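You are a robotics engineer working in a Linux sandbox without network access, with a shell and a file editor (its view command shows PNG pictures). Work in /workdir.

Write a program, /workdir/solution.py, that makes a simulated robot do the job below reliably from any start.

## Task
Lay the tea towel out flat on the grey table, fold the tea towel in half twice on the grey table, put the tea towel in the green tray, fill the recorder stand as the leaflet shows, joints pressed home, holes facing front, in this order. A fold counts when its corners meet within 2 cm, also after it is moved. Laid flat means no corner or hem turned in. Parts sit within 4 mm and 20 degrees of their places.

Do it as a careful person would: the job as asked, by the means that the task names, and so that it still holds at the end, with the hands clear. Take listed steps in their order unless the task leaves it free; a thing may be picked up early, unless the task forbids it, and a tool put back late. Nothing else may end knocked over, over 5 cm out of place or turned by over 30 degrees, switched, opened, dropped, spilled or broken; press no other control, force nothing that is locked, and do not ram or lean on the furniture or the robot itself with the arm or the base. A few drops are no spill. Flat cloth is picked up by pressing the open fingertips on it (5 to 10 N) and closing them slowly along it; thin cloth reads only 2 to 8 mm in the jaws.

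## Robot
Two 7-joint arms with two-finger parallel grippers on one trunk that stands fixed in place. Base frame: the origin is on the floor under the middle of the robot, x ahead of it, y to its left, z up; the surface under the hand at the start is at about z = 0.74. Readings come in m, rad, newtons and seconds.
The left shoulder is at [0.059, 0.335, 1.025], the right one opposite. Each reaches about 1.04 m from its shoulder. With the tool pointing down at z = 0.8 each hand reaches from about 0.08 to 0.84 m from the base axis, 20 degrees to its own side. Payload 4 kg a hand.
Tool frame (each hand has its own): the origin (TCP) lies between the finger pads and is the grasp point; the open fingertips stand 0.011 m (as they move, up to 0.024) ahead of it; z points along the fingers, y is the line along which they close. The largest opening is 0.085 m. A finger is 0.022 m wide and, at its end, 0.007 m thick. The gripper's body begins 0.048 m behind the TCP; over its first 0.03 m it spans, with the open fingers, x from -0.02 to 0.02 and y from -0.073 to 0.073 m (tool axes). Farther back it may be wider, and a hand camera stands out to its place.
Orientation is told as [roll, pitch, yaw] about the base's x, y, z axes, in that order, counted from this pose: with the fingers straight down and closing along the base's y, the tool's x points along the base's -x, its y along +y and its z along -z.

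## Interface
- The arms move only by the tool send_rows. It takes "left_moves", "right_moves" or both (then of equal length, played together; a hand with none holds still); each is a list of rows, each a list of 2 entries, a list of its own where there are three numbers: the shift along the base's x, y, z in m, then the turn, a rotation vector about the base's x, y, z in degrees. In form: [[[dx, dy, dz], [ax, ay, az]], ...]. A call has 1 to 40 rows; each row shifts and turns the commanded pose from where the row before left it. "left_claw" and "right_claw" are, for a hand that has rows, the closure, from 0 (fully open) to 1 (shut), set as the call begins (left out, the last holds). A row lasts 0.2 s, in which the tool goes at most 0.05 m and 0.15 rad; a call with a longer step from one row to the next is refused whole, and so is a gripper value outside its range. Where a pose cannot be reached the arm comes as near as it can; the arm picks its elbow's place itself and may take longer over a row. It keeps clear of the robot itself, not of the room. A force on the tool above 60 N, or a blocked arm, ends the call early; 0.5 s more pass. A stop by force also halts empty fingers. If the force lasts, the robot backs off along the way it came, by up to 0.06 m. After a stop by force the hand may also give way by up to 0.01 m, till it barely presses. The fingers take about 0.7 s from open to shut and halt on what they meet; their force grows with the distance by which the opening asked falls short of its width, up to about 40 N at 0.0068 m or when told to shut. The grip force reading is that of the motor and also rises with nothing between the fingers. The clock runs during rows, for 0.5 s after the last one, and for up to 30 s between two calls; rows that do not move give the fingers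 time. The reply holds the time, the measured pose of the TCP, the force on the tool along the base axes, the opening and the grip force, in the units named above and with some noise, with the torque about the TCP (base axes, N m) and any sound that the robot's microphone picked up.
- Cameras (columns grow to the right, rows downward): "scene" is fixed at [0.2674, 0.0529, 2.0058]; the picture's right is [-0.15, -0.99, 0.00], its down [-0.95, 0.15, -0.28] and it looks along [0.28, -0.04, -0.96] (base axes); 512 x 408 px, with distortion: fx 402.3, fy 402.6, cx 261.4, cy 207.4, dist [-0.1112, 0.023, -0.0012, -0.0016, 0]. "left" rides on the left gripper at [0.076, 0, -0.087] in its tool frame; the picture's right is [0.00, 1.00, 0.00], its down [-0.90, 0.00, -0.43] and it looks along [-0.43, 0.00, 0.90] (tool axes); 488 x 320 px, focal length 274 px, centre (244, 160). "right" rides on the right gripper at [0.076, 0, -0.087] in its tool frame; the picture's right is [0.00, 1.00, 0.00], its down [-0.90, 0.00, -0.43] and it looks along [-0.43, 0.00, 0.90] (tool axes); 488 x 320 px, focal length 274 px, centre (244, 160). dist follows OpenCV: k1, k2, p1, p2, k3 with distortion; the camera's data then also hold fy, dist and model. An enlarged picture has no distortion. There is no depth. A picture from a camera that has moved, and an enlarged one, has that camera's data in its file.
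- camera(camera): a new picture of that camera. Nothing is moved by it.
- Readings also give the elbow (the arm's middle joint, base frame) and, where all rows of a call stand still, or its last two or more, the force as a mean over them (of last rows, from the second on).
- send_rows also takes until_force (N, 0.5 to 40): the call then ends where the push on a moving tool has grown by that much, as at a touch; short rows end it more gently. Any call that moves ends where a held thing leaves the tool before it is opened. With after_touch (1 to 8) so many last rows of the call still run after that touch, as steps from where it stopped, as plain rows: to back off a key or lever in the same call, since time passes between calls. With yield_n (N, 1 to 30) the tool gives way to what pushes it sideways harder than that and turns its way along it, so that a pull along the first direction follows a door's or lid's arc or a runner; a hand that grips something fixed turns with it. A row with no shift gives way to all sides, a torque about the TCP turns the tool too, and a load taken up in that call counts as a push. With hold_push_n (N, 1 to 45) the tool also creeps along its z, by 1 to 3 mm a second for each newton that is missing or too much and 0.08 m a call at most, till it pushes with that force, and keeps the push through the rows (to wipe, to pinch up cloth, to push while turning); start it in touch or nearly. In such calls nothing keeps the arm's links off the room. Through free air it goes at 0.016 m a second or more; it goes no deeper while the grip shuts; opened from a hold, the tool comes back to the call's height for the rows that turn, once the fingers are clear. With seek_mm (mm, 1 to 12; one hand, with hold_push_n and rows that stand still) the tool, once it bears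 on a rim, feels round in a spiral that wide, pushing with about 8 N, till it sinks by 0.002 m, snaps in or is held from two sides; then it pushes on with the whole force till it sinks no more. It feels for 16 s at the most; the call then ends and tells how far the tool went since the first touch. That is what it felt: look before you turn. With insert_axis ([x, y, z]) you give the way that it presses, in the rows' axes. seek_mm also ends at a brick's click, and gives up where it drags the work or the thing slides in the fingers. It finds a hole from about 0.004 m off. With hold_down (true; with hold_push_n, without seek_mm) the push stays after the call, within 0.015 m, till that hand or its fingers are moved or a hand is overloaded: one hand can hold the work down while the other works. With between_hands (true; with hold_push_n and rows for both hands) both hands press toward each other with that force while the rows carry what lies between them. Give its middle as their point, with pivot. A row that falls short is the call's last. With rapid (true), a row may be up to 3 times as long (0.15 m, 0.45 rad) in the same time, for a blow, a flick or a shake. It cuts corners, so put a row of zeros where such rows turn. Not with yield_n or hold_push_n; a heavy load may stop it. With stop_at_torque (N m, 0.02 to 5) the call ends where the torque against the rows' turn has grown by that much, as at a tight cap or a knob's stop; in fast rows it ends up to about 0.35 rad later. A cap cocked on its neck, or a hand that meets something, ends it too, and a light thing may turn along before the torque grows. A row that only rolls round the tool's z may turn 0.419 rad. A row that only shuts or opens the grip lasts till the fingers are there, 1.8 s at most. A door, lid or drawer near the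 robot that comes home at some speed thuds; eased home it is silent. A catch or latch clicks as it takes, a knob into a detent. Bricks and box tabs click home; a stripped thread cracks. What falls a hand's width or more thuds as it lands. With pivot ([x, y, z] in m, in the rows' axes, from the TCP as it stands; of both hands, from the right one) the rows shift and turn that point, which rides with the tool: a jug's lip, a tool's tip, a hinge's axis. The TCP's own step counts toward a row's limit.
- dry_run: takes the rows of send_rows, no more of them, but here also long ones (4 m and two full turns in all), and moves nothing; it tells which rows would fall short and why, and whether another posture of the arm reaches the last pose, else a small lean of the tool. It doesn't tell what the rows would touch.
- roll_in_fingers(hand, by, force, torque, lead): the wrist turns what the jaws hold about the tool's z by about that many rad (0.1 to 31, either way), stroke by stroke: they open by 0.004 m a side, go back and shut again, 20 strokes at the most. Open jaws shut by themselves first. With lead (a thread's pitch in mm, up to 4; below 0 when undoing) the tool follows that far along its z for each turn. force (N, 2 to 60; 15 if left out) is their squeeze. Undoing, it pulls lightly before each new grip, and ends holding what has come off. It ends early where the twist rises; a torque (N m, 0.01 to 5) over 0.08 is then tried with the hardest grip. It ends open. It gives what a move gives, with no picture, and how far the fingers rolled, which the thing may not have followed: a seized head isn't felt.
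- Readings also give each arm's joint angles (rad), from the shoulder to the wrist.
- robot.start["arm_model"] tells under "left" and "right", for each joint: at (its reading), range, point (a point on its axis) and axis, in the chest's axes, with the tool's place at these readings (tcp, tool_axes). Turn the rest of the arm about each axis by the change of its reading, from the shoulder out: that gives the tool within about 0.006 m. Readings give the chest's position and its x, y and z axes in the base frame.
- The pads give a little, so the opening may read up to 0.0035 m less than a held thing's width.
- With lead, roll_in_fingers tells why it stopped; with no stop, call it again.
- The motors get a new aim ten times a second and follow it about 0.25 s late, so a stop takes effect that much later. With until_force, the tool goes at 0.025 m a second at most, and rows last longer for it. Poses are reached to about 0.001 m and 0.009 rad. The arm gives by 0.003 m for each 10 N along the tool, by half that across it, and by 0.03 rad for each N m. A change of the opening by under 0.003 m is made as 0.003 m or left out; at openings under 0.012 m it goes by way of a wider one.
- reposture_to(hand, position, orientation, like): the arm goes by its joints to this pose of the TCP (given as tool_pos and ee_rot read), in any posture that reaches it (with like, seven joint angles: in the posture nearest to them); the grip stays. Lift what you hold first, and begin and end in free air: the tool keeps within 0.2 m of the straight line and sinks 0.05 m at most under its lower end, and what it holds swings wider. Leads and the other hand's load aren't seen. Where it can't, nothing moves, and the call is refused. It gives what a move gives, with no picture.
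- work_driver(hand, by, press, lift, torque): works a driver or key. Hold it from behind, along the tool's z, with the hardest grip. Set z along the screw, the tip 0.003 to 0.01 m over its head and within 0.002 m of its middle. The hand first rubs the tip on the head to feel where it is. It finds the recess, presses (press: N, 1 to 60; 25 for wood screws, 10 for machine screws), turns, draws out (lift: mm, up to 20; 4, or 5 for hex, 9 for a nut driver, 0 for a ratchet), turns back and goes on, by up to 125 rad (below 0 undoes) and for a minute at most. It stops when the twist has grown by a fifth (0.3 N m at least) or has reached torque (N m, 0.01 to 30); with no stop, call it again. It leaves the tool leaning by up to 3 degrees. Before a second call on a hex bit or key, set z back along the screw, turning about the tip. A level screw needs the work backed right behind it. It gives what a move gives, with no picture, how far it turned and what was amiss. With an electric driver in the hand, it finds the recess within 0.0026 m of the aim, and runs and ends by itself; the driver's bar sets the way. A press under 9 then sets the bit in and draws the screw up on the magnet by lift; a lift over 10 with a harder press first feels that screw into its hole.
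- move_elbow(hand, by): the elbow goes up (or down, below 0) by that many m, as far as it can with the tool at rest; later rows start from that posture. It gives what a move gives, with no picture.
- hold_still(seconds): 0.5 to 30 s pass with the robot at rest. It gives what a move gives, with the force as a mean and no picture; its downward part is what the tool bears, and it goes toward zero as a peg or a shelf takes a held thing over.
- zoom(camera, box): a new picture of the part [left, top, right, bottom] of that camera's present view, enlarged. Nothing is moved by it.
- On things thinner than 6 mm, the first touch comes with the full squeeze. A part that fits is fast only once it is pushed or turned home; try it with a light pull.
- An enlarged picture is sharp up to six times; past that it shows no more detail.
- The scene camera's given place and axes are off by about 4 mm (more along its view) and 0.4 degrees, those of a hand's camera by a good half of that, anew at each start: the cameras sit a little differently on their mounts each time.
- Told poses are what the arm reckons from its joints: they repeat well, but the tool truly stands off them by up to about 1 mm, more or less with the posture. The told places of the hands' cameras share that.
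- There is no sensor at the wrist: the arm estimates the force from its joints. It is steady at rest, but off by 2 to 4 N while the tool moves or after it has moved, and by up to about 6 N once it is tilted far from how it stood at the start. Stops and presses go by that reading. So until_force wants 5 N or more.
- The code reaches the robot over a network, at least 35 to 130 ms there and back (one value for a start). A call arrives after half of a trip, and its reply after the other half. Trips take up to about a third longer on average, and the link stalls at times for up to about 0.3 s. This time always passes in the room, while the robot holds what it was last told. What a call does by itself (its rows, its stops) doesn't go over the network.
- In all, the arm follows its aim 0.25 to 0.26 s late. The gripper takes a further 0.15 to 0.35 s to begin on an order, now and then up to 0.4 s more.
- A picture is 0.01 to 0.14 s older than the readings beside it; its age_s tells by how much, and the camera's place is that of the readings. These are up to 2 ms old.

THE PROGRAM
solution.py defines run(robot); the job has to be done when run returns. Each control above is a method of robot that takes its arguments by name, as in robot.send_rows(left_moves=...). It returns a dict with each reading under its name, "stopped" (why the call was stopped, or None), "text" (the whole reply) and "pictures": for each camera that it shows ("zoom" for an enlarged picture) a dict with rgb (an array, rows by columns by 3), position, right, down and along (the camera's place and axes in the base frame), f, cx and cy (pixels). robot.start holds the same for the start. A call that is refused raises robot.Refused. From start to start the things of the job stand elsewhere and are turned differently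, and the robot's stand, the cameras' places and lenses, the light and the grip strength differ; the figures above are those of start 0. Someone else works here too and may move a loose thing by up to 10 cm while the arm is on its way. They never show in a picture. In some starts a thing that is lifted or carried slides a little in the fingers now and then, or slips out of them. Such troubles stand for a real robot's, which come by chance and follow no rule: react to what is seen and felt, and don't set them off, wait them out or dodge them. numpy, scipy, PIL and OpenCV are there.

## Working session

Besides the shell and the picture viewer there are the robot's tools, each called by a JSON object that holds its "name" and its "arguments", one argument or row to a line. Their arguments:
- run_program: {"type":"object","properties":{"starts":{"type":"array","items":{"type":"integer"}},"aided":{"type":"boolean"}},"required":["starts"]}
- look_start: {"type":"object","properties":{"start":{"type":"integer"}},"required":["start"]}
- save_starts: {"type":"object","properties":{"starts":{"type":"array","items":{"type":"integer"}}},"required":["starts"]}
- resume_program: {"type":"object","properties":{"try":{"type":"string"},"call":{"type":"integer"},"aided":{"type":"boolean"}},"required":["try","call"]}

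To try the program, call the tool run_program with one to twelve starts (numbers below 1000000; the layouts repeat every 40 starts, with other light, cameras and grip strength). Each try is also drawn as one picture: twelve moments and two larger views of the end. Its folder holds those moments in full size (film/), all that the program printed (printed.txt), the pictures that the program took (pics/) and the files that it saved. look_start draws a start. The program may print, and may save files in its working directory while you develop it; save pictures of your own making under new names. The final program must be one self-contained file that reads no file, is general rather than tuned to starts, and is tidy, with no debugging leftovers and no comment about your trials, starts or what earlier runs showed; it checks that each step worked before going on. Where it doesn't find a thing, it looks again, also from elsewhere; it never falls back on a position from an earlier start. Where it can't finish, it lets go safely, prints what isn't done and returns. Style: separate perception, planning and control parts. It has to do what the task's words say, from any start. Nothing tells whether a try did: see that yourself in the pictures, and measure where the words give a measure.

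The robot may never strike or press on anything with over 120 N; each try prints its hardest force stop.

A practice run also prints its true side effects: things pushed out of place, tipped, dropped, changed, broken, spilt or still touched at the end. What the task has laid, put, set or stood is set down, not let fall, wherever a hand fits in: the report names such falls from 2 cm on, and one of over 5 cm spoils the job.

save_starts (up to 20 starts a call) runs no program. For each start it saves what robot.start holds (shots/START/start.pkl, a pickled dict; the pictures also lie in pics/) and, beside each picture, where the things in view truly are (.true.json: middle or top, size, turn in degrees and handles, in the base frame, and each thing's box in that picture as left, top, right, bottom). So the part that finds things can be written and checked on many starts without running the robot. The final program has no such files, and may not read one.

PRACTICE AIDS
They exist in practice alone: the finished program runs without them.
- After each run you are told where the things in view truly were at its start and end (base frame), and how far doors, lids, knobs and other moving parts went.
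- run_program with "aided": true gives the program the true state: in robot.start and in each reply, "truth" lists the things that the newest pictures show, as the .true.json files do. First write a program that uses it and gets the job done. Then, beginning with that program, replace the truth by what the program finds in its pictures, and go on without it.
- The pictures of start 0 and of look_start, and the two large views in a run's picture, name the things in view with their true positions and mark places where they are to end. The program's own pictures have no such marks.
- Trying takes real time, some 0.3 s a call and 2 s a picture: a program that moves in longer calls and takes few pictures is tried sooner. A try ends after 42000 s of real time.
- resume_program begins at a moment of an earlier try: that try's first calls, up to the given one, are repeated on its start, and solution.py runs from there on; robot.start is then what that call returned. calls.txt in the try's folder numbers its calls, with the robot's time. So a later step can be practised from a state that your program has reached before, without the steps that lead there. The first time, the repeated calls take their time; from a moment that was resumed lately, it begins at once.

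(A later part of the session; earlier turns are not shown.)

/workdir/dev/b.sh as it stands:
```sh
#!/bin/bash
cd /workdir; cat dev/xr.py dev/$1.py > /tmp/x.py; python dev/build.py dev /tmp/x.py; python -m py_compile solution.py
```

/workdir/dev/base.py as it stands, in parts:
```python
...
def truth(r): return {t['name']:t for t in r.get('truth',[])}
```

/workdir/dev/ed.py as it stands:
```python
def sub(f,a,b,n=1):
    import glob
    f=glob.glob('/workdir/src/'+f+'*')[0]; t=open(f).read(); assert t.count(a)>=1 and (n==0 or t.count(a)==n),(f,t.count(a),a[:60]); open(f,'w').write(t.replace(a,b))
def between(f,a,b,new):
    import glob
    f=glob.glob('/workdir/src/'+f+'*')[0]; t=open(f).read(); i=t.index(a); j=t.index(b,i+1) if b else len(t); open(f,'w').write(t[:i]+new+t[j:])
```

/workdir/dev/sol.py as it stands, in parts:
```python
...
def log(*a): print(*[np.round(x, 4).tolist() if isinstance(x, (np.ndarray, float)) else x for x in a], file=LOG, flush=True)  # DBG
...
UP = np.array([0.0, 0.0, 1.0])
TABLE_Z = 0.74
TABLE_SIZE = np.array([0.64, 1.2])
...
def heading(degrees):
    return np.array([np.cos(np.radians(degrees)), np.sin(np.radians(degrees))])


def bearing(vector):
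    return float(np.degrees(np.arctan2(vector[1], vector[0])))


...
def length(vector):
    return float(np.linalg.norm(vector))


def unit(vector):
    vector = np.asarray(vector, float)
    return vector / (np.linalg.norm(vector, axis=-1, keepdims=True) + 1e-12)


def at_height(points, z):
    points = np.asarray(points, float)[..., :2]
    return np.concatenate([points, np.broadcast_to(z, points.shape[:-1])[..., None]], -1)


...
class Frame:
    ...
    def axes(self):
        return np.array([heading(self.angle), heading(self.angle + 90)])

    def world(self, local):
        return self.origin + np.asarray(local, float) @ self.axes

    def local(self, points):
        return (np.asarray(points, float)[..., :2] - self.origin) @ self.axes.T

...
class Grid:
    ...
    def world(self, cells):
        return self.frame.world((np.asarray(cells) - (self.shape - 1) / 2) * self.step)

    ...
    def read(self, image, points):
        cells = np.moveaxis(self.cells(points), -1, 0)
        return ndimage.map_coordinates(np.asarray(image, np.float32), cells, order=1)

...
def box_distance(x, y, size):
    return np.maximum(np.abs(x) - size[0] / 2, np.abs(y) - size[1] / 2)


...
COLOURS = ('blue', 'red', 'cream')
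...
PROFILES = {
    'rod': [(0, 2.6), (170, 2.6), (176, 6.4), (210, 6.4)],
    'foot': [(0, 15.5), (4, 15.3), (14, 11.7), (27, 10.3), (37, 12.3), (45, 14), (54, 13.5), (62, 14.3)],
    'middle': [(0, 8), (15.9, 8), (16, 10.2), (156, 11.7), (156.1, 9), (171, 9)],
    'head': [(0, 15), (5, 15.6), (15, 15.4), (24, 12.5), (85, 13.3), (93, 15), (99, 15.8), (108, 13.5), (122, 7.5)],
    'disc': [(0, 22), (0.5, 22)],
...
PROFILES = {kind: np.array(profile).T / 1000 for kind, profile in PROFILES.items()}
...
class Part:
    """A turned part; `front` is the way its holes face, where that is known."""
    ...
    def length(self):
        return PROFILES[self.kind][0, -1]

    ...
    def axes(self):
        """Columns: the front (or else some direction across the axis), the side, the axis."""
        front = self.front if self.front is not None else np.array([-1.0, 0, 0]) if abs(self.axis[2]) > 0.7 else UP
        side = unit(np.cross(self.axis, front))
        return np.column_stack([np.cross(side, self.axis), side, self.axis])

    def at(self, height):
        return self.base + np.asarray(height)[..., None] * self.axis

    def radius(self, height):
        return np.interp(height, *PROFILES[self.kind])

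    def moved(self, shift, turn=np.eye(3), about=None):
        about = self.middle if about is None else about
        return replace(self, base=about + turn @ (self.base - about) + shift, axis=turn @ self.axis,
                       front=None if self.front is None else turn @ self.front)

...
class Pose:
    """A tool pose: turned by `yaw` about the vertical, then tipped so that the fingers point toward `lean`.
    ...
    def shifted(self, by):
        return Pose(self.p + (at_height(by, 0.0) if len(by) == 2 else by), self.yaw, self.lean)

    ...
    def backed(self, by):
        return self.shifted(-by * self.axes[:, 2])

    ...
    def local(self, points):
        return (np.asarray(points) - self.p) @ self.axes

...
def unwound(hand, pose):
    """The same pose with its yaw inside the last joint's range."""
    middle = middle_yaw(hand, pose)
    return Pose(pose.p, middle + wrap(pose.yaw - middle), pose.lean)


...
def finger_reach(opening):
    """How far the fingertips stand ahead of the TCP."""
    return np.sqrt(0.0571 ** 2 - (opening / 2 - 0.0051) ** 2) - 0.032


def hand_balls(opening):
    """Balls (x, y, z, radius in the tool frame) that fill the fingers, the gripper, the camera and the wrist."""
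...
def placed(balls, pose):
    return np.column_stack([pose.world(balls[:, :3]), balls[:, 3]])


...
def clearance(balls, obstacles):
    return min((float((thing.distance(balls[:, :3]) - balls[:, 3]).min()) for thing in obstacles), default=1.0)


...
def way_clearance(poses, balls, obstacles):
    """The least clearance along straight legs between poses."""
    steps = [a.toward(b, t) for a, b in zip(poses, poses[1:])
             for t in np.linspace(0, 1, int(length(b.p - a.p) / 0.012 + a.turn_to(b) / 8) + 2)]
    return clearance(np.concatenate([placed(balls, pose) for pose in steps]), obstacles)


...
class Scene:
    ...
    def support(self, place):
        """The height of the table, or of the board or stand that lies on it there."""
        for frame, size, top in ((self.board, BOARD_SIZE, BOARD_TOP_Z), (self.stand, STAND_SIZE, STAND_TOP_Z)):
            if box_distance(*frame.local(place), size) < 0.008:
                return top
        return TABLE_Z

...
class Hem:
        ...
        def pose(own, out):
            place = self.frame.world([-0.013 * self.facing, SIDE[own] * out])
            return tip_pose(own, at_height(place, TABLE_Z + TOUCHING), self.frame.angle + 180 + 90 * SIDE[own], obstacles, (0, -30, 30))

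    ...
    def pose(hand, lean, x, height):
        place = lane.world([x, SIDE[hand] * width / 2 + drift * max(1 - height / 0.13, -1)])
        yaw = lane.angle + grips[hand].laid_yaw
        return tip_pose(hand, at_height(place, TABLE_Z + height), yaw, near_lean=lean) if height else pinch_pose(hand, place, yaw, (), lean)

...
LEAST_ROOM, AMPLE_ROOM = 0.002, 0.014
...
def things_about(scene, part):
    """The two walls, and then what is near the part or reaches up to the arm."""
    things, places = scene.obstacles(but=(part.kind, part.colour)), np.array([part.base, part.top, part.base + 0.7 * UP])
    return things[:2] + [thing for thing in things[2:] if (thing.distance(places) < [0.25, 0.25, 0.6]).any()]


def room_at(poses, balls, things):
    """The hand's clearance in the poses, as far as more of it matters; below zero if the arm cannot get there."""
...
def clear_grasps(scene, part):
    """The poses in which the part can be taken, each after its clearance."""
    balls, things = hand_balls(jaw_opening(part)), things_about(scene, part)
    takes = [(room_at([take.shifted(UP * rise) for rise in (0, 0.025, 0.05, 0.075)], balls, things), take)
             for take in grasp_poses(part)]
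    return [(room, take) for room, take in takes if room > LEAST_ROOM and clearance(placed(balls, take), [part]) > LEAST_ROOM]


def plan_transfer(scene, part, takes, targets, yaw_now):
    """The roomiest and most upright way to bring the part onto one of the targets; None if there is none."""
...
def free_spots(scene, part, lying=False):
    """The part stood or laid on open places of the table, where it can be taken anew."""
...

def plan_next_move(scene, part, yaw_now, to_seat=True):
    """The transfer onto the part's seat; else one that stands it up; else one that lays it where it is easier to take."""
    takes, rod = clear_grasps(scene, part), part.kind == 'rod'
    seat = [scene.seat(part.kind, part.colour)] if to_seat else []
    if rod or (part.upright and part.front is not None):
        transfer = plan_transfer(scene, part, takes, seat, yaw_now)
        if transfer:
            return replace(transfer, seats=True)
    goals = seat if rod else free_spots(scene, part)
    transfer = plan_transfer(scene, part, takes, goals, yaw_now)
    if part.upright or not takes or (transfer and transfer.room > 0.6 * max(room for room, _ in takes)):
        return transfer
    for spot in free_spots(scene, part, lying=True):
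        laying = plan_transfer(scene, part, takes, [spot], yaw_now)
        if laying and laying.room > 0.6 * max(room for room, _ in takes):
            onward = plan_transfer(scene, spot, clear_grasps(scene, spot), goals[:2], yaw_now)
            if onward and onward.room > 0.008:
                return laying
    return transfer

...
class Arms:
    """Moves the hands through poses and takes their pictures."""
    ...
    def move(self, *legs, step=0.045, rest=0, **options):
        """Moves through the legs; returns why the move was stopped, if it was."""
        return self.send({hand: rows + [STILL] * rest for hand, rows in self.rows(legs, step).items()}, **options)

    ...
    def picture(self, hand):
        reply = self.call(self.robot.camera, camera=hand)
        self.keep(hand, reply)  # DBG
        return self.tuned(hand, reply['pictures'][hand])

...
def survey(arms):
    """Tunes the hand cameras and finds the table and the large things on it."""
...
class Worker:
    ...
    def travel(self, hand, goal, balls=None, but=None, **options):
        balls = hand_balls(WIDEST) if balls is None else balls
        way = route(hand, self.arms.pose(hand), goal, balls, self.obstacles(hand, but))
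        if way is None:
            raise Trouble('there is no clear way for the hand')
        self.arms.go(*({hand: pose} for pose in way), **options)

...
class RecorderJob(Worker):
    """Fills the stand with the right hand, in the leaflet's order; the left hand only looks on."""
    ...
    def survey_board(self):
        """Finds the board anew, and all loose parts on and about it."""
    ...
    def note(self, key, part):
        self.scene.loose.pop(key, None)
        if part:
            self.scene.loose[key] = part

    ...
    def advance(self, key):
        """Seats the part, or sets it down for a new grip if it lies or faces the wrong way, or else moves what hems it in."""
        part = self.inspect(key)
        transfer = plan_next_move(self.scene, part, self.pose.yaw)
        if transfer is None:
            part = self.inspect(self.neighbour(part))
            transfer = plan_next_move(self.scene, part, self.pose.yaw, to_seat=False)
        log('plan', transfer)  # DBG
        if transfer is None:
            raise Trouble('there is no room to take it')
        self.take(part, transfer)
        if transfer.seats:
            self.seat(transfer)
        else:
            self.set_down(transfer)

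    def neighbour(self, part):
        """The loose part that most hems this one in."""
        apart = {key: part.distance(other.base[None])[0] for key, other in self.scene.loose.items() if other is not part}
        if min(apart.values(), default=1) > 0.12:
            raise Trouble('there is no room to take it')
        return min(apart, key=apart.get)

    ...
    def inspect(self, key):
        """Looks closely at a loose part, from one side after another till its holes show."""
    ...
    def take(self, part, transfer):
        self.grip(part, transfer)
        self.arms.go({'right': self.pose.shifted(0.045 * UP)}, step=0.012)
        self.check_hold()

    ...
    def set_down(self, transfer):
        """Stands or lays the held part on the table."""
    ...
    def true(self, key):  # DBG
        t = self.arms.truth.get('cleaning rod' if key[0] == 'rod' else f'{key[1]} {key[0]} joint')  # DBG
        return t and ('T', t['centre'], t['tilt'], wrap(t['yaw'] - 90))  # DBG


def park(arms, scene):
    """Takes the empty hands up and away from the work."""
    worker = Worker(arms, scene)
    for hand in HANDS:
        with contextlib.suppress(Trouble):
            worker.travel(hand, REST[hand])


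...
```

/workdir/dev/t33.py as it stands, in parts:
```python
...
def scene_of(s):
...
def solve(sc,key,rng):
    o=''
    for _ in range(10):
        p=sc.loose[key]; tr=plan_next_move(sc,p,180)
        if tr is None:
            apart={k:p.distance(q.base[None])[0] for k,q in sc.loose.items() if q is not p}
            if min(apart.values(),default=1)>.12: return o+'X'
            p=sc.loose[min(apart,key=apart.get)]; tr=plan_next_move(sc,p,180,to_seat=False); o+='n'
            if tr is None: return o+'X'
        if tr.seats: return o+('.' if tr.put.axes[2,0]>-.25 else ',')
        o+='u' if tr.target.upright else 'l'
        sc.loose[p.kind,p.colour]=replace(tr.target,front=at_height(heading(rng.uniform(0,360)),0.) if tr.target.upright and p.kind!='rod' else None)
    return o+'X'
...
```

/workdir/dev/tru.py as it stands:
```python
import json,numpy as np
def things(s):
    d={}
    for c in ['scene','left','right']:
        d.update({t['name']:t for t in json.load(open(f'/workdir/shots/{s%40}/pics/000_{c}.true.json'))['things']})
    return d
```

```bash
cd /workdir; cat dev/xr.py | head -40; cat dev/build.py; sed -n 75,261p src/40_parts.py
```

```text
def resumed(robot,run=None):
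    import glob
    run=sorted(glob.glob('/workdir/runs/*_'+os.path.basename(os.getcwd()).split('_')[1]+'/state.pkl'))[-1]
    arms=Arms(robot); arms.mount,arms.grey,fr=pickle.load(open(run,'rb'))
    scene=Scene(*[Frame(*f) for f in fr]); arms.walls=room_blocks(scene.table); job=TowelJob(arms,scene); job.home=scene.tray; scene.tray=Frame(scene.table.world([-.155,.4725]),scene.table.angle) if int(run.split("/")[3][:3])<77 else tray_berth(scene.table)
    return arms,job
def run(robot):
    try: test(robot)
    except Exception:
        import traceback; log(traceback.format_exc())
    finally: pickle.dump(KEEP,open('views.pkl','wb'))
import glob,sys
t=''.join(open(f).read() for f in sorted(glob.glob('/workdir/src/*.py')))
open('/workdir/dev/sol.py','w').write(t)
if 'final' in sys.argv: t=''.join(l for l in t.splitlines(True) if not l.rstrip().endswith('# DBG'))
if 'final' in sys.argv or 'dev' in sys.argv:
    if 'dev' in sys.argv and len(sys.argv)>2: t+=open(sys.argv[2]).read()
    open('/workdir/solution.py','w').write(t.rstrip()+'\n')
        arc = np.radians(np.linspace(-65, 65, 6))[:, None]
        for end, way in ((0.0, -1), (self.length, 1)):
            spokes = np.sin(arc) * side - np.sign(way * (height - end)) * np.cos(arc) * near
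            points.append(self.at(end) + self.radius(end) * spokes)
            normal = unit(np.cross(points[-1] - camera, np.cross(self.axis, spokes)))
            normals.append(normal * np.sign((normal * (way * self.axis)).sum(1, keepdims=True)))
        return np.concatenate(points), np.concatenate(normals)

    def __repr__(s): return f'[{s.colour} {s.kind} {np.round(s.middle, 4).tolist()} tilt {np.degrees(np.arccos(np.clip(s.axis[2], -1, 1))):.1f}@{bearing(s.axis):.0f} front {None if s.front is None else round(bearing(s.front))}]'  # DBG


def edge_offsets(picture, part, reach):
    """For each outline point, how far outward the part's edge lies: NaN if there is none, infinite if out of view."""
    points, normals = part.outline(picture.position)
    step, width = max(0.0002, length(part.middle - picture.position) / picture.f / 3), 8
    count = int(reach / step) + 1
    offsets = np.arange(-count - width, count + width + 1) * step
    lines = points[:, None] + offsets[:, None] * normals[:, None]
    colour, seen = picture.sample(picture.like(part.colour), lines)
    fall = ndimage.correlate1d(colour, np.r_[np.ones(width), 0, -np.ones(width)] / width)[:, width:-width]
    change = ndimage.gaussian_filter1d(picture.sample(picture.rgb, lines)[0], 2, axis=1, order=1)[:, width:-width]
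    offsets = offsets[width:-width]
    best = np.argmax(fall * np.sqrt(np.linalg.norm(change, axis=-1)) * (1 - 0.15 * np.abs(offsets) / reach), 1)
    clear = (fall[np.arange(len(best)), best] > 0.3) & (best > 0) & (best < len(offsets) - 1)
    rays = points[:, None] + np.linspace(-0.04, 0.04, 17)[:, None] * unit(points - picture.position)[:, None]
    exposed = part.distance(rays.reshape(-1, 3)).reshape(len(points), -1).min(1) > -0.0005
    return np.where(seen.all(1) & exposed, np.where(clear, offsets[best], np.nan), np.inf)


def agreement(pictures, parts, hidden=None, slack=0.001):
    """How much of the parts' sides and of both their ends the pictures show in the right place; about 1 at best.

    The end named as hidden doesn't count, nor does the tip of a rod in a socket.
    """
    misses = []
    for picture, part in itertools.product(pictures, parts):
        tolerance = slack + 0.7 * length(part.middle - picture.position) / picture.f
        misses.append(np.abs(edge_offsets(picture, part, 1.6 * tolerance)) / tolerance)
        if part.kind == 'rod' and part.upright and part.base[2] < STAND_TOP_Z + 0.02:
            hidden = 'base'
    zones = zip(('sides', 'base', 'top'), np.split(np.array(misses), [-12, -6], 1))
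    zones = [zone[~np.isinf(zone)] for name, zone in zones if name != hidden]
    shares = [(zone < 1).mean() + 0.03 for zone in zones if len(zone) > 3]
    return float(np.prod(shares) ** (1 / len(shares))) if shares else 0.0


def shows(pictures, part):
    return agreement(pictures, [part], 'base', 0.003) > SEEN


def tracked(pictures, model, spread, reaches=(0.008, 0.004, 0.002)):
    """The values, likely within `spread`, for which the parts of model(values) have the outlines in the pictures."""
    spread, scaled = np.asarray(spread, float), np.zeros(len(spread))

    def outlines(scaled):
        pairs = [part.outline(picture.position) for picture in pictures for part in model(scaled * spread)]
        return np.concatenate([points for points, _ in pairs]), np.concatenate([normals for _, normals in pairs])

    for reach in reaches:
        offsets = np.concatenate([edge_offsets(picture, part, reach)
                                  for picture in pictures for part in model(scaled * spread)])
        (points, normals), found = outlines(scaled), np.isfinite(offsets)
        slopes = np.column_stack([((outlines(scaled + nudge)[0] - points) * normals).sum(1) * 1000
                                  for nudge in np.eye(len(spread)) / 1000])[found] / 0.001
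        offsets, change = offsets[found] / 0.001, np.zeros(len(spread))
        for tolerance in np.geomspace(reach, reach / 5, 8) / 0.001:
            weighted = slopes.T / (1 + ((offsets - slopes @ change) / tolerance) ** 2)
            change = np.linalg.solve(weighted @ slopes + np.eye(len(spread)), weighted @ offsets - scaled)
        scaled = scaled + change
    return scaled * spread


def refitted(pictures, part, shift=0.005, rise=0.005, tip=5.0):
    """The part where the pictures show it, given how far it may have shifted, risen and tipped."""
    model = lambda v: [part.moved(v[:3], turned(part.axes[:, :2] @ v[3:], 1))]
    return model(tracked(pictures, model, [shift, shift, rise, tip, tip]))[0]


def refitted_in_hand(own, from_aside, part, tcp, axes):
    """A held part, which may have slid or swung between the jaws, and how well the pictures agree with it.

    The hand's own camera looks along the part and can't tell the one from the other; a view from aside can.
    """
    slid = lambda start, v: start.moved(axes[:, 0] * v[0] + part.axis * v[1], turned(axes[:, 1], v[2]), tcp)
    fitted = lambda pictures, start, *how: slid(start, tracked(pictures, lambda v: [slid(start, v)], *how))
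    mark = lambda option: np.mean([agreement(pictures, [option], 'top') for pictures in (own, from_aside) if pictures])
    step = np.degrees(0.008 / length(tcp - part.base))
    options = [part] + [fitted(own + from_aside, slid(part, (0, -0.007 * down, step * swing)),
                               [0.001, 0.002 if from_aside else 0.0002, 2])
                        for down in range(4 if from_aside else 1) for swing in range(-3, 4)]
    found = max(options, key=lambda option: mark(option) - 0.2 * ramp(length(option.base - part.base), 0.002, 0.008))
    return fitted(own, found, [0.0005, 0.0001, 0.5], (0.002,)), mark(found)


def strongest(score, count, apart):
    """The cells of the highest separate peaks."""
    cells = np.argwhere((score == ndimage.maximum_filter(score, apart)) & (score > 0.25))
    return cells[np.argsort(-score[tuple(cells.T)])[:count]]


def find_part(pictures, kind, colour, grid, allowed, support):
    """The part, standing or lying anywhere in the allowed cells of the grid; None if it isn't seen."""
    size, radius = PROFILES[kind][0, -1], np.median(PROFILES[kind][1])
    filled = lambda z: mosaic(pictures, grid, colour, z, merge=lambda stack, axis: stack.sum(axis) / np.maximum(stack.count(axis), 2))
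    levels = np.linspace(0.8 if kind == 'rod' else 0.1, 0.92, 6) * size
    column = np.mean([filled(BOARD_TOP_Z + level) for level in levels], 0) - 0.5 * filled(BOARD_TOP_Z + size + 0.035)
    ring = lambda x, y, grow: share(np.abs(np.hypot(x, y) - PROFILES[kind][1, -1] - grow) < 0.002)
    rim = scores(grid, [filled(BOARD_TOP_Z + size)], lambda x, y: [ring(x, y, -0.003) - ring(x, y, 0.005)], 0.03, 0)
    guesses = [(grid.world(cell), size / 2, UP, 5 if kind == 'rod' else 0.5)
               for score in (ndimage.gaussian_filter(column, 1), rim) for cell in strongest(score * allowed, 3, 9)]
    flat = filled(BOARD_TOP_Z - 0.005 + radius) * allowed

    def pattern(x, y):
        edge = box_distance(x, y, (size, 2 * radius))
        return [share(edge < 0) - share((edge > 0.004) & (edge < 0.016))]

    angles = range(0, 180, 4 if kind == 'rod' else 10)
    lying = np.array([scores(grid, [flat], pattern, size / 2 + 0.02, angle) for angle in angles])
    guesses += [(grid.world(cell), radius, at_height(heading(angles[np.argmax(lying[:, cell[0], cell[1]])]), 0.0), 5)
                for cell in strongest(lying.max(0), 3, 9)]
    fits = [refitted(pictures, Part(kind, colour, at_height(place, support(place) + above) - way * axis * size / 2, way * axis),
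                     rise=0.001, tip=tip) for place, above, axis, tip in guesses for way in (1, -1) if way * axis[2] >= 0]
    marks = [agreement(pictures, [part]) for part in fits]
    log('   find', colour, kind, np.sort(marks)[::-1][:4], fits[np.argmax(marks)] if fits else None)  # DBG
    return fits[np.argmax(marks)] if fits and max(marks) > 0.35 else None


def hole_direction(picture, part):
    """The way the part's holes face, if the picture shows them."""
    near = unit(picture.position - part.at((picture.position - part.base) @ part.axis))
    side, angles = np.cross(part.axis, near), np.radians(np.arange(-62, 63, 2))
    light, half = picture.rgb.max(-1), HOLE_WIDTH[part.kind] / 2
    own = 1 - picture.like('blue') - picture.like('red') ** 3 if part.colour == 'cream' else picture.like(part.colour)

    def surface(image, hole, above, aside):
        heights = hole + above + np.linspace(-0.003, 0.003, 7)
        turn = (angles + aside / part.radius(hole))[:, None]
        spokes = np.cos(turn) * near + np.sin(turn) * side
        values, seen = picture.sample(image, part.at(heights)[:, None] + (part.radius(heights)[:, None, None] + 0.0005) * spokes)
        return values * seen

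    marks = []
    for hole in HOLE_HEIGHTS[part.kind]:
        inside = np.mean([surface(light, hole, 0, aside) for aside in np.linspace(-0.8, 0.8, 5) * half], 0)
        spots = [(0.0065, 0), (0, -half - 0.002), (0, half + 0.002)]
        around = np.min([surface(light, hole, *spot) for spot in spots + [(-0.0065, 0)]], 0)
        unhidden = np.mean([surface(own, hole, *spot) for spot in spots], 0) > 0.5
        marks.append((unhidden * np.maximum(1 - inside / (around + 1), 0)).max(0))
    marks = np.mean(marks, 0)
    log('   holes', marks.max(), np.degrees(angles[np.argmax(marks)]))  # DBG
    if marks.max() < 0.25:
        return None
    angle = np.average(angles, weights=np.maximum(marks - 0.7 * marks.max(), 0))
    return np.cos(angle) * near + np.sin(angle) * side


def socket_place(picture, near):
    """The middle of the rod's socket, a bright ring round a dark bore, if the picture shows it."""
    grid = Grid(Frame(near[:2], 0), (0.036, 0.036), 0.00025)
    light, seen = picture.sample(picture.rgb.mean(-1), at_height(grid.points, STAND_TOP_Z + 0.0245))
    band = lambda x, y, inner, outer: share((np.hypot(x, y) >= inner) & (np.hypot(x, y) < outer))
    pattern = lambda x, y: [band(x, y, 0.0035, 0.008) - 0.7 * band(x, y, 0, 0.0035) - 0.3 * band(x, y, 0.008, 0.01)]
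    found, score = best_fit(grid, [light * seen / (light.max() + 1)], pattern, 0.011, [0])
    log('socket', found.origin - near[:2], score)  # DBG
    return at_height(found.origin, near[2]) if score > 0.52 else near


def refitted_on_seat(pictures, seat, highest):
    """The part that stands on the seat, or up to so much above it; a rod leans in its socket."""
    leans = [turned(at_height(heading(angle), 0.0), 4) for angle in range(0, 360, 45)] if seat.kind == 'rod' else []
    starts = [seat.moved(rise * UP) for rise in np.arange(0, highest, 0.01)] + [seat.moved(0, lean, seat.base) for lean in leans]
    return max((refitted(pictures, start, 0.001, 0.003, 0.5) for start in starts),
               key=lambda part: agreement(pictures, [part], 'base'))


def stand_discs(stand):
    return [Part('disc', colour, at_height(stand.world([SEAT_X[colour], 0]), STAND_TOP_Z)) for colour in COLOURS]


def refitted_stand(pictures, stand, joints=()):
    """The stand's frame from the rims of its discs and the joints in it, and how much of them agrees with it."""
    model = lambda v: [part.moved(at_height(v[:2], 0.0), turned(UP, v[2]), at_height(stand.origin, 0.0))
                       for part in (*stand_discs(stand), *joints)]
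    found = tracked(pictures, model, [0.005, 0.005, 2])
    marks = [agreement(pictures, parts) for parts in (model(found)[:3], model(found)[3:]) if parts]
    return Frame(stand.origin + found[:2], stand.angle + found[2]), max(marks)
```

```bash
cd /workdir; python - <<'E'
import sys; sys.path.insert(0,'dev')
from ed import sub
sub('65','''def plan_next_move(''','''def pushing(scene, part, shift):
    """Poses for shut fingertips that come down behind a lying part and push it by the shift; None if there are none."""
    way, things, balls = unit(shift), things_about(scene, part), hand_balls(0)
    behind = part.middle - way * (max(abs(way @ part.axis) * part.length / 2, part.radius(part.length / 2)) + 0.013)
    for lean, toward, yaw in itertools.product(range(0, 50, 7), range(0, 360, 45), (0, 180, 90, 270)):
        tip = at_height(behind, scene.support(behind) + 0.003 + 0.011 * heading(lean)[1])
        start = unwound('right', Pose(tip, bearing(way) + yaw, lean * heading(bearing(way) + toward)).backed(finger_reach(0)))
        poses = [start.backed(0.05).shifted(0.03 * UP), start.backed(0.05), start, start.shifted(shift + 0.004 * way)]
        if clearance(placed(balls, start), [part]) > 0 and min(room_at([pose], balls, things) for pose in poses) > LEAST_ROOM \\
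                and way_clearance(poses, balls, things) > LEAST_ROOM:
            return poses
    return None


def plan_nudge(scene, part):
    """The shortest push that takes a hemmed-in lying part to where the jaws get round it; None if there is none."""
    side, heights = unit(np.cross(part.axis, UP)), np.linspace(0.01, part.length - 0.01, 14)
    for far, way in itertools.product((0.025, 0.05, 0.09, 0.13), (side, -side, np.cross(side, UP), np.cross(UP, side))):
        goal = part.moved(far * way)
        swept = np.concatenate([np.column_stack([part.at(heights) + by * way + 0.004 * UP, part.radius(heights)])
                                for by in np.linspace(0.01, far, 8)])
        if clearance(swept, things_about(scene, part)) > -0.003 and box_distance(*scene.table.local(goal.middle), TABLE_SIZE) < -0.05:
            poses = any(room > 0.005 for room, _ in clear_grasps(scene, goal)) and pushing(scene, part, far * way)
            if poses:
                return poses
    return None


def plan_next_move(''')
E
python dev/build.py; cd dev; python - <<'E'
import re
t=open('t33.py').read()
t=t.replace("""        if tr is None:
            apart""","""        if tr is None and not p.upright and hasattr(sol,'plan_nudge'):
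            P=plan_nudge(sc,p)
            if P:
                d=P[3].p-P[2].p; d=d-.004*unit(d); o+='(%s%d/%d)'%('a' if abs(unit(d)@p.axis)>.5 else 's',1000*length(d),length(P[0].lean)); sc.loose[key]=p.moved(d); continue
        if tr is None:
            apart""")
open('t33.py','w').write(t)
E
(timeout 550 python t37.py stand 0 30 > /tmp/a.txt &  timeout 550 python t37.py board 0 24 > /tmp/b.txt; wait); cat /tmp/a.txt; echo; cat /tmp/b.txt; echo
```

```text
0 h:(s24/14)lu. | 1 f:(s24/7)lu. | 2 m:(s24/7)lu. | 3 m:(s24/7)lu. | 4 h:(s24/21)lu. | 5 f:(s24/28)lu. | 6 m:lu. | 7 f:(s24/0)lu. | 8 f:(s24/0)lu. | 9 m:(s24/21)lu. | 10 m:(s24/14)lu. | 11 m:(s24/14)lu. | 12 f:(s24/0)lu. | 13 f:(s24/0)u. | 14 f:(s24/0)lu. | 15 m:(s24/21)u. | 16 f:(s24/14)lu. | 17 f:(s24/0)lu. | 18 m:lu. | 19 m:(s24/13)lu. | 20 f:(s24/0)u. | 21 f:(s24/7)u. | 22 h:(s24/21)lu. | 23 f:(s24/0)u. | 24 h:(s24/14)lu. | 25 m:(s24/7)lu. | 26 f:(s24/20)lu. | 27 m:(s24/14)lu. | 28 h:(s24/21)lu. | 29 m:(s24/0)lu. | 
0 h:nunu(a89/6)lu. | 1 f:lu. | 2 m:(s24/21)lu. | 3 m:nu(s24/21)lu. | 4 h:lu. | 5 f:(a24/13)lu. | 6 m:(s24/14)lu. | 7 f:(a89/14)lu. | 8 f:(s24/21)lu. | 9 m:(s24/14)lu. | 10 m:nu(s24/14)lu. | 11 m:(s24/0)u. | 12 f:lu. | 13 f:lu. | 14 f:lu. | 15 m:(s24/14)lu. | 16 f:lu. | 17 f:lu. | 18 m:nununununuX [-0.057 -0.072] | 19 m:nu(s24/7)lu. | 20 f:lu. | 21 f:lu. | 22 h:lu. | 23 f:lu. | 
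```

```bash
cd /workdir; python - <<'E'
import sys; sys.path.insert(0,'dev')
from ed import sub
sub('90','''        """Seats the part, or sets it down for a new grip if it lies or faces the wrong way, or else moves what hems it in."""
        part = self.inspect(key)
        transfer = plan_next_move(self.scene, part, self.pose.yaw)
        if transfer is None:
''','''        """Seats the part, or sets it down for a new grip if it lies or faces the wrong way, or else makes room round it."""
        part = self.inspect(key)
        transfer = plan_next_move(self.scene, part, self.pose.yaw)
        push = transfer is None and not part.upright and plan_nudge(self.scene, part)
        if push:
            return self.nudge(key, *push)
        if transfer is None:
''')
sub('90','''    def neighbour(self, part):''','''    def nudge(self, key, above, before, start, end):
        """Pushes a lying part out of a tight place; it may roll on, so it has to be looked for again."""
        self.travel('right', above, but=key, opening=0)
        self.note(key, None)
        if not self.arms.move({'right': before}, {'right': start}, step=0.015, until_force=12):
            self.arms.move({'right': end}, step=0.003, until_force=15)
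        self.arms.move({'right': self.pose.backed(0.05)}, {'right': self.pose.backed(0.05).shifted(0.03 * UP)}, step=0.015)

    def neighbour(self, part):''')
E
cat > dev/x23.py <<'E'


def test(robot):
    arms=Arms(robot); scene=survey(arms); park(arms,scene); job=RecorderJob(arms,scene); job.survey_board()
    for key in (('middle','cream'),('head','red')):
        try:
            part=job.inspect(key); R=PROFILES[key[0]][1].max(); spots=[]
            for y in (-.08,.08):
              for w in (1,-1):
                ax=at_height(w*heading(scene.stand.angle),0.); c=scene.stand.world([-.03,y])
                if length(np.array(arms.truth['tea towel']['centre'][:2])-c)>.19: spots.append(Part(*key,at_height(c,TABLE_Z+R)-ax*part.length/2,ax))
            tr=plan_transfer(scene,part,clear_grasps(scene,part),spots,job.pose.yaw); log('NOTE plan',tr)
            job.take(part,tr); job.set_down(tr); part=job.inspect(key); y=scene.stand.local(part.middle)[1]
            rep=lambda s:(arms.picture('right'),log('NOTE',s,key,scene.stand.local(np.array(job.true(key)[1])).round(4),job.true(key)))
            rep('laid')
            job.nudge(key,*pushing(scene,part,at_height(-np.sign(y)*(abs(y)-.035-R)*scene.stand.axes[1],0.))); rep('against')
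            job.inspect(key)
            scene.fitted=[(k,c) for k in ('foot','middle') for c in COLOURS if (k,c)!=key]
            for _ in range(3):
                part=job.inspect(key); tr=plan_next_move(scene,part,job.pose.yaw)
                if tr: break
                push=plan_nudge(scene,part); log('NOTE push',push); job.nudge(key,*push); rep('nudged')
            for _ in range(2):
                if not scene.loose[key].upright: job.advance(key); rep('moved')
            scene.fitted=[]
        except Exception:
            import traceback; log(traceback.format_exc()); scene.fitted=[]
E
dev/b.sh x23
```

```text
(no output)
```

{"name": "run_program", "arguments": {
  "starts": [182,189,160],
  "aided": true
}}

```text
start 182: the program ran to its end; ended at 102 s after 40 calls; force stops 0; side effects: none; picture: runs/105_start182/film.png
truly, at the start (base frame, m): tea towel middle [0.583, 0.112, 0.76], its own corners [[0.485, 0.049, 0.75], [0.53, 0.103, 0.741], [0.731, 0.066, 0.764], [0.542, 0.217, 0.742]], 27% lying open; grey table top [0.576, 0.053, 0.74], turned -91.0 degrees; towel tray top [0.57, 0.385, 0.744], turned -81.0 degrees; recorder stand middle [0.468, -0.073, 0.765], turned -73.0 degrees; cleaning rod middle [0.563, -0.347, 0.855], turned -94.0 degrees; cream foot joint middle [0.386, -0.254, 0.781], turned 56.0 degrees; red foot joint middle [0.304, -0.336, 0.781], turned -94.0 degrees; blue foot joint middle [0.309, -0.268, 0.781], turned -94.0 degrees; cream middle joint middle [0.432, -0.345, 0.835], turned -94.0 degrees; cream head joint middle [0.5, -0.281, 0.811], turned -94.0 degrees; red middle joint middle [0.496, -0.349, 0.835], turned -94.0 degrees; red head joint middle [0.436, -0.277, 0.811], turned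 -94.0 degrees; blue middle joint middle [0.564, -0.285, 0.835], turned -94.0 degrees; blue head joint middle [0.383, -0.362, 0.763], turned -50.0 degrees; drying board middle [0.434, -0.311, 0.759], turned -94.0 degrees; leaflet middle [0.77, -0.224, 0.873], turned -85.0 degrees
truly, at the end (base frame, m): tea towel middle [0.583, 0.112, 0.76], its own corners [[0.485, 0.049, 0.75], [0.53, 0.103, 0.741], [0.731, 0.066, 0.764], [0.542, 0.217, 0.742]], 27% lying open; grey table top [0.576, 0.053, 0.74], turned -91.0 degrees; towel tray top [0.57, 0.385, 0.744], turned -81.0 degrees; recorder stand middle [0.468, -0.073, 0.765], turned -73.0 degrees; cleaning rod middle [0.563, -0.347, 0.855], turned -94.0 degrees; cream foot joint middle [0.386, -0.254, 0.781], turned 56.0 degrees; red foot joint middle [0.304, -0.336, 0.781], turned -94.0 degrees; blue foot joint middle [0.309, -0.268, 0.781], turned -94.0 degrees; cream middle joint middle [0.432, -0.345, 0.835], turned -94.0 degrees; cream head joint middle [0.5, -0.281, 0.811], turned -94.0 degrees; red middle joint middle [0.496, -0.349, 0.835], turned -94.0 degrees; red head joint middle [0.436, -0.277, 0.811], turned -94.0 degrees; blue middle joint middle [0.564, -0.285, 0.835], turned -94.0 degrees; blue head joint middle [0.383, -0.362, 0.763], turned -50.0 degrees; drying board middle [0.434, -0.311, 0.759], turned -94.0 degrees; green tray middle [0.57, 0.385, 0.755], turned -81.0 degrees

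start 189: the program ran to its end; ended at 93 s after 38 calls; force stops 0; side effects: none; picture: runs/105_start189/film.png
truly, at the start (base frame, m): tea towel middle [0.66, 0.038, 0.756], its own corners [[0.544, 0.014, 0.781], [0.626, 0.038, 0.741], [0.81, -0.045, 0.756], [0.673, 0.183, 0.742]], 33% lying open; grey table top [0.632, 0.046, 0.74], turned -93.0 degrees; towel tray top [0.545, 0.413, 0.744], turned -89.0 degrees; recorder stand middle [0.588, -0.085, 0.765], turned -95.0 degrees; cleaning rod middle [0.658, -0.298, 0.855], turned -100.0 degrees; cream foot joint middle [0.478, -0.203, 0.781], turned -100.0 degrees; red foot joint middle [0.402, -0.258, 0.781], turned -100.0 degrees; blue foot joint middle [0.415, -0.191, 0.781], turned -100.0 degrees; cream middle joint middle [0.528, -0.281, 0.835], turned -100.0 degrees; cream head joint middle [0.604, -0.226, 0.811], turned -100.0 degrees; red middle joint middle [0.591, -0.293, 0.835], turned -100.0 degrees; red head joint middle [0.541, -0.214, 0.811], turned -100.0 degrees; blue middle joint middle [0.666, -0.237, 0.835], turned -100.0 degrees; blue head joint middle [0.438, -0.253, 0.766], turned -115.0 degrees; drying board middle [0.534, -0.248, 0.759], turned -100.0 degrees; green tray middle [0.545, 0.413, 0.755], turned -89.0 degrees
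truly, at the end (base frame, m): tea towel middle [0.66, 0.038, 0.756], its own corners [[0.544, 0.014, 0.781], [0.626, 0.038, 0.741], [0.81, -0.045, 0.756], [0.673, 0.183, 0.742]], 33% lying open; grey table top [0.632, 0.046, 0.74], turned -93.0 degrees; towel tray top [0.545, 0.413, 0.744], turned -89.0 degrees; recorder stand middle [0.588, -0.085, 0.765], turned -95.0 degrees; cleaning rod middle [0.658, -0.298, 0.855], turned -100.0 degrees; cream foot joint middle [0.478, -0.203, 0.781], turned -100.0 degrees; red foot joint middle [0.402, -0.258, 0.781], turned -100.0 degrees; blue foot joint middle [0.415, -0.191, 0.781], turned -100.0 degrees; cream middle joint middle [0.528, -0.281, 0.835], turned -100.0 degrees; cream head joint middle [0.604, -0.226, 0.811], turned -100.0 degrees; red middle joint middle [0.591, -0.293, 0.835], turned -100.0 degrees; red head joint middle [0.541, -0.214, 0.811], turned -100.0 degrees; blue middle joint middle [0.666, -0.237, 0.835], turned -100.0 degrees; blue head joint middle [0.438, -0.253, 0.766], turned -115.0 degrees; drying board middle [0.534, -0.248, 0.759], turned -100.0 degrees; leaflet middle [0.826, -0.326, 0.873], turned -93.0 degrees

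start 160: the program ran to its end; ended at 99 s after 39 calls; force stops 0; side effects: none; picture: runs/105_start160/film.png
truly, at the start (base frame, m): tea towel middle [0.624, 0.008, 0.757], its own corners [[0.493, 0.04, 0.741], [0.591, 0.01, 0.741], [0.776, -0.08, 0.746], [0.651, 0.113, 0.741]], 32% lying open; grey table top [0.702, 0.022, 0.74], turned -94.0 degrees; towel tray top [0.723, 0.369, 0.744], turned -75.0 degrees; recorder stand middle [0.555, -0.112, 0.765], turned -98.0 degrees; cleaning rod middle [0.698, -0.286, 0.855], turned -95.0 degrees; cream foot joint middle [0.51, -0.208, 0.781], turned -95.0 degrees; red foot joint middle [0.44, -0.27, 0.781], turned -95.0 degrees; blue foot joint middle [0.446, -0.202, 0.781], turned -95.0 degrees; cream middle joint middle [0.568, -0.281, 0.835], turned -95.0 degrees; cream head joint middle [0.637, -0.219, 0.811], turned -95.0 degrees; red middle joint middle [0.631, -0.287, 0.835], turned -95.0 degrees; red head joint middle [0.574, -0.213, 0.811], turned -95.0 degrees; blue middle joint middle [0.701, -0.225, 0.835], turned -95.0 degrees; blue head joint middle [0.504, -0.276, 0.811], turned -95.0 degrees; drying board middle [0.571, -0.247, 0.759], turned -95.0 degrees; leaflet middle [0.885, -0.261, 0.873], turned -91.0 degrees
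truly, at the end (base frame, m): tea towel middle [0.624, 0.008, 0.757], its own corners [[0.493, 0.04, 0.741], [0.591, 0.01, 0.741], [0.776, -0.08, 0.746], [0.651, 0.113, 0.741]], 32% lying open; grey table top [0.702, 0.022, 0.74], turned -94.0 degrees; towel tray top [0.723, 0.369, 0.744], turned -75.0 degrees; recorder stand middle [0.555, -0.112, 0.765], turned -98.0 degrees; cleaning rod middle [0.698, -0.286, 0.855], turned -95.0 degrees; cream foot joint middle [0.51, -0.208, 0.781], turned -95.0 degrees; red foot joint middle [0.44, -0.27, 0.781], turned -95.0 degrees; blue foot joint middle [0.446, -0.202, 0.781], turned -95.0 degrees; cream middle joint middle [0.568, -0.281, 0.835], turned -95.0 degrees; cream head joint middle [0.637, -0.219, 0.811], turned -95.0 degrees; red middle joint middle [0.631, -0.287, 0.835], turned -95.0 degrees; red head joint middle [0.574, -0.213, 0.811], turned -95.0 degrees; blue middle joint middle [0.701, -0.225, 0.835], turned -95.0 degrees; blue head joint middle [0.504, -0.276, 0.811], turned -95.0 degrees; drying board middle [0.571, -0.247, 0.759], turned -95.0 degrees; leaflet middle [0.885, -0.261, 0.873], turned -91.0 degrees
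```

```bash
cd /workdir; for r in runs/105_*; do echo $r; grep -a "NOTE\|Error\|Trouble\| 15 \| 15$" $r/log.txt | cut -c1-200; done
```

```text
runs/105_start160
NOTE plan None
AttributeError: 'NoneType' object has no attribute 'take'
NOTE plan None
AttributeError: 'NoneType' object has no attribute 'take'
runs/105_start182
NOTE plan None
AttributeError: 'NoneType' object has no attribute 'take'
NOTE plan None
AttributeError: 'NoneType' object has no attribute 'take'
runs/105_start189
NOTE plan None
AttributeError: 'NoneType' object has no attribute 'take'
NOTE plan None
AttributeError: 'NoneType' object has no attribute 'take'
```

```bash
cd /workdir; python - <<'E'
t=open('dev/x23.py').read()
t=t.replace("(('middle','cream'),('head','red'))","(('middle','cream'),('head','blue'))")
t=t.replace("""            part=job.inspect(key); R=""","""            part=job.inspect(key)
            if part.upright: tr=plan_transfer(scene,part,clear_grasps(scene,part),free_spots(scene,part,True),job.pose.yaw); job.take(part,tr); job.set_down(tr)
            part=job.inspect(key); R=""")
t=t.replace("for y in (-.08,.08):","for y in (-.08,.08,-.068):")
open('dev/x23.py','w').write(t)
E
dev/b.sh x23; cd dev; python - <<'E'
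from t33 import *
sc=scene_of(22)
for key in (('middle','cream'),('head','blue')):
    part=sc.loose[key]
    if part.upright:
        tr=plan_transfer(sc,part,clear_grasps(sc,part),free_spots(sc,part,True),180); print(tr); part=sc.loose[key]=tr.target
    R=PROFILES[key[0]][1].max()
    spots=[Part(*key,at_height(sc.stand.world([-.03,y]),TABLE_Z+R)-ax*part.length/2,ax) for y in (-.08,-.068) for ax in [at_height(w*heading(sc.stand.angle),0.) for w in (1,-1)]]
    print(plan_transfer(sc,part,clear_grasps(sc,part),spots,180)); sc.loose.pop(key)
E
```

```text
NoneTraceback (most recent call last):
  File "<stdin>", line 6, in <module>
AttributeError: 'NoneType' object has no attribute 'target'
```

```bash
cd /workdir; python - <<'E'
t=open('dev/x23.py').read()
t=t.replace("free_spots(scene,part,True),job.pose.yaw); job.take(part,tr); job.set_down(tr)","[s.moved(.02*UP) for s in free_spots(scene,part,True)],job.pose.yaw); job.take(part,tr); job.set_down(tr); job.note(key,None)")
t=t.replace("(('middle','cream'),('head','blue'))","(('head','blue'),('middle','cream'))")
open('dev/x23.py','w').write(t)
E
dev/b.sh x23; cd dev; python - <<'E'
from t33 import *
sc=scene_of(22)
for key in (('head','blue'),('middle','cream')):
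    part=sc.loose[key]
    if part.upright:
        tr=plan_transfer(sc,part,clear_grasps(sc,part),[s.moved(.02*UP) for s in free_spots(sc,part,True)],180); print(tr); part=sc.loose[key]=tr.target.moved(-.02*UP)
    R=PROFILES[key[0]][1].max()
    spots=[Part(*key,at_height(sc.stand.world([-.03,y]),TABLE_Z+R)-ax*part.length/2,ax) for y in (-.08,-.068) for ax in [at_height(w*heading(sc.stand.angle),0.) for w in (1,-1)]]
    print(part,len(clear_grasps(sc,part)),plan_transfer(sc,part,clear_grasps(sc,part),spots,180)); sc.loose.pop(key)
E
```

```text
[blue head [0.383, -0.362, 0.763] tilt 90.0@-50 front None] 2 Transfer(take=<[0.3695, -0.3459, 0.784] y130 l0@130>, put=<[0.4444, -0.1663, 0.7768] y198 l0@0>, opening=np.float64(0.0396), target=[blue head [0.4644, -0.1598, 0.7558] tilt 90.0@18 front None], room=0.00752781219638831, seats=False)
Transfer(take=<[0.4305, -0.341, 0.8902] y296 l42@-64>, put=<[0.3918, 0.0183, 0.7749] y306 l51@151>, opening=np.float64(0.037399999999999996), target=[cream middle [0.352, 0.0566, 0.7717] tilt 90.0@-45 front None], room=0.014, seats=False)
[cream middle [0.352, 0.0566, 0.7517] tilt 90.0@-45 front None] 117 Transfer(take=<[0.3693, 0.0393, 0.7655] y135 l0@135>, put=<[0.4877, -0.1522, 0.7655] y198 l0@0>, opening=np.float64(0.0314), target=[cream middle [0.4644, -0.1598, 0.7517] tilt 90.0@18 front None], room=0.014, seats=False)
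```

{"name": "run_program", "arguments": {
  "starts": [182],
  "aided": true
}}

```text
start 182: the program ran to its end; ended at 579 s after 226 calls; force stops 0; side effects: none; picture: runs/106_start182/film.png
truly, at the start (base frame, m): tea towel middle [0.583, 0.112, 0.76], its own corners [[0.485, 0.049, 0.75], [0.53, 0.103, 0.741], [0.731, 0.066, 0.764], [0.542, 0.217, 0.742]], 27% lying open; grey table top [0.576, 0.053, 0.74], turned -91.0 degrees; towel tray top [0.57, 0.385, 0.744], turned -81.0 degrees; recorder stand middle [0.468, -0.073, 0.765], turned -73.0 degrees; cleaning rod middle [0.563, -0.347, 0.855], turned -94.0 degrees; cream foot joint middle [0.386, -0.254, 0.781], turned 56.0 degrees; red foot joint middle [0.304, -0.336, 0.781], turned -94.0 degrees; blue foot joint middle [0.309, -0.268, 0.781], turned -94.0 degrees; cream middle joint middle [0.432, -0.345, 0.835], turned -94.0 degrees; cream head joint middle [0.5, -0.281, 0.811], turned -94.0 degrees; red middle joint middle [0.496, -0.349, 0.835], turned -94.0 degrees; red head joint middle [0.436, -0.277, 0.811], turned -94.0 degrees; blue middle joint middle [0.564, -0.285, 0.835], turned -94.0 degrees; blue head joint middle [0.383, -0.362, 0.763], turned -50.0 degrees; drying board middle [0.434, -0.311, 0.759], turned -94.0 degrees; leaflet middle [0.77, -0.224, 0.873], turned -85.0 degrees
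truly, at the end (base frame, m): tea towel middle [0.583, 0.112, 0.76], its own corners [[0.485, 0.049, 0.75], [0.53, 0.103, 0.741], [0.731, 0.066, 0.764], [0.542, 0.217, 0.742]], 27% lying open; grey table top [0.576, 0.053, 0.74], turned -91.0 degrees; towel tray top [0.57, 0.385, 0.744], turned -81.0 degrees; recorder stand middle [0.468, -0.073, 0.765], turned -73.0 degrees; cleaning rod middle [0.563, -0.346, 0.855], turned -94.0 degrees; cream foot joint middle [0.386, -0.254, 0.781], turned 56.0 degrees; red foot joint middle [0.304, -0.336, 0.781], turned -94.0 degrees; blue foot joint middle [0.309, -0.268, 0.781], turned -94.0 degrees; cream middle joint middle [0.456, -0.125, 0.751], turned -73.0 degrees; cream head joint middle [0.5, -0.281, 0.811], turned -94.0 degrees; red middle joint middle [0.496, -0.348, 0.835], turned -94.0 degrees; red head joint middle [0.436, -0.277, 0.811], turned -94.0 degrees; blue head joint middle [0.443, 0.088, 0.801], turned -101.0 degrees; drying board middle [0.434, -0.31, 0.759], turned -94.0 degrees; leaflet middle [0.77, -0.224, 0.873], turned -85.0 degrees; green tray middle [0.57, 0.385, 0.755], turned -81.0 degrees
```

```bash
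cd /workdir; for r in runs/106_*; do echo $r; grep -a "NOTE\|Error\|Trouble\| 15 \| 15$" $r/log.txt | cut -c1-200; done
```

```text
runs/106_start182
NOTE plan Transfer(take=<[0.3675, -0.3864, 0.7829] y51 l10@124>, put=<[0.4901, -0.1506, 0.7768] y198 l0@108>, opening=np.float64(0.0396), target=[blue head [0.4644, -0.1588, 0.7558] tilt 90.0@18 front
NOTE laid ('head', 'blue') [-0.0305, -0.0737] ('T', [0.462, -0.153, 0.755], 89, 20.0)
   #68 t174 r<[0.4626, -0.153, 0.7674] y288 l0@164> F[0.6, -4.2, 1.0] g0.0 e[0.32, -0.25, 1.34] 15  
NOTE against ('head', 'blue') [-0.0334, -0.1054] ('T', [0.469, -0.184, 0.756], 89, -164.0)
NOTE moved ('head', 'blue') [0.0259, 0.1613] ('T', [0.443, 0.088, 0.801], 0, 169.0)
NOTE plan Transfer(take=<[0.3672, -0.019, 0.7746] y136 l3@136>, put=<[0.4898, -0.1495, 0.7659] y198 l11@-140>, opening=np.float64(0.0314), target=[cream middle [0.4644, -0.1588, 0.7517] tilt 90.0@18 f
NOTE laid ('middle', 'cream') [-0.0301, -0.0823] ('T', [0.465, -0.161, 0.751], 89, -160.0)
   #163 t415 r<[0.4602, -0.1467, 0.7684] y288 l0@-27> F[1.4, -2.6, 0.4] g0.0 e[0.34, -0.28, 1.34] 15  
NOTE against ('middle', 'cream') [-0.0275, -0.0452] ('T', [0.456, -0.125, 0.751], 90, -163.0)
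NOTE push [<[0.4616, -0.1435, 0.8566] y197 l35@107>, <[0.4616, -0.1435, 0.8266] y197 l35@107>, <[0.4534, -0.116, 0.7857] y197 l35@107>, <[0.4617, -0.1438, 0.7857] y197 l35@107>]
   #187 t477 r<[0.4617, -0.1442, 0.7858] y196 l35@106> F[-1.3, 0.4, -0.3] g0.0 e[0.36, -0.34, 1.32] 15  
NOTE nudged ('middle', 'cream') [-0.0275, -0.0452] ('T', [0.456, -0.125, 0.751], 90, -163.0)
NOTE push [<[0.4615, -0.1435, 0.8566] y197 l35@107>, <[0.4615, -0.1435, 0.8266] y197 l35@107>, <[0.4534, -0.116, 0.7857] y197 l35@107>, <[0.4616, -0.1438, 0.7857] y197 l35@107>]
   #204 t524 r<[0.4617, -0.1444, 0.7858] y197 l35@106> F[-2.8, 0.3, -1.2] g0.0 e[0.37, -0.4, 1.31] 15  
NOTE nudged ('middle', 'cream') [-0.0275, -0.0452] ('T', [0.456, -0.125, 0.751], 90, -163.0)
NOTE push [<[0.4612, -0.1433, 0.8566] y196 l35@106>, <[0.4612, -0.1433, 0.8266] y196 l35@106>, <[0.4531, -0.1158, 0.7857] y196 l35@106>, <[0.4613, -0.1436, 0.7857] y196 l35@106>]
   #224 t576 r<[0.4625, -0.1432, 0.7859] y196 l35@106> F[-1.3, 0.2, -1.0] g0.0 e[0.36, -0.34, 1.32] 15  
NOTE nudged ('middle', 'cream') [-0.0275, -0.0452] ('T', [0.456, -0.125, 0.751], 90, -163.0)
KeyError: ('middle', 'cream')
```

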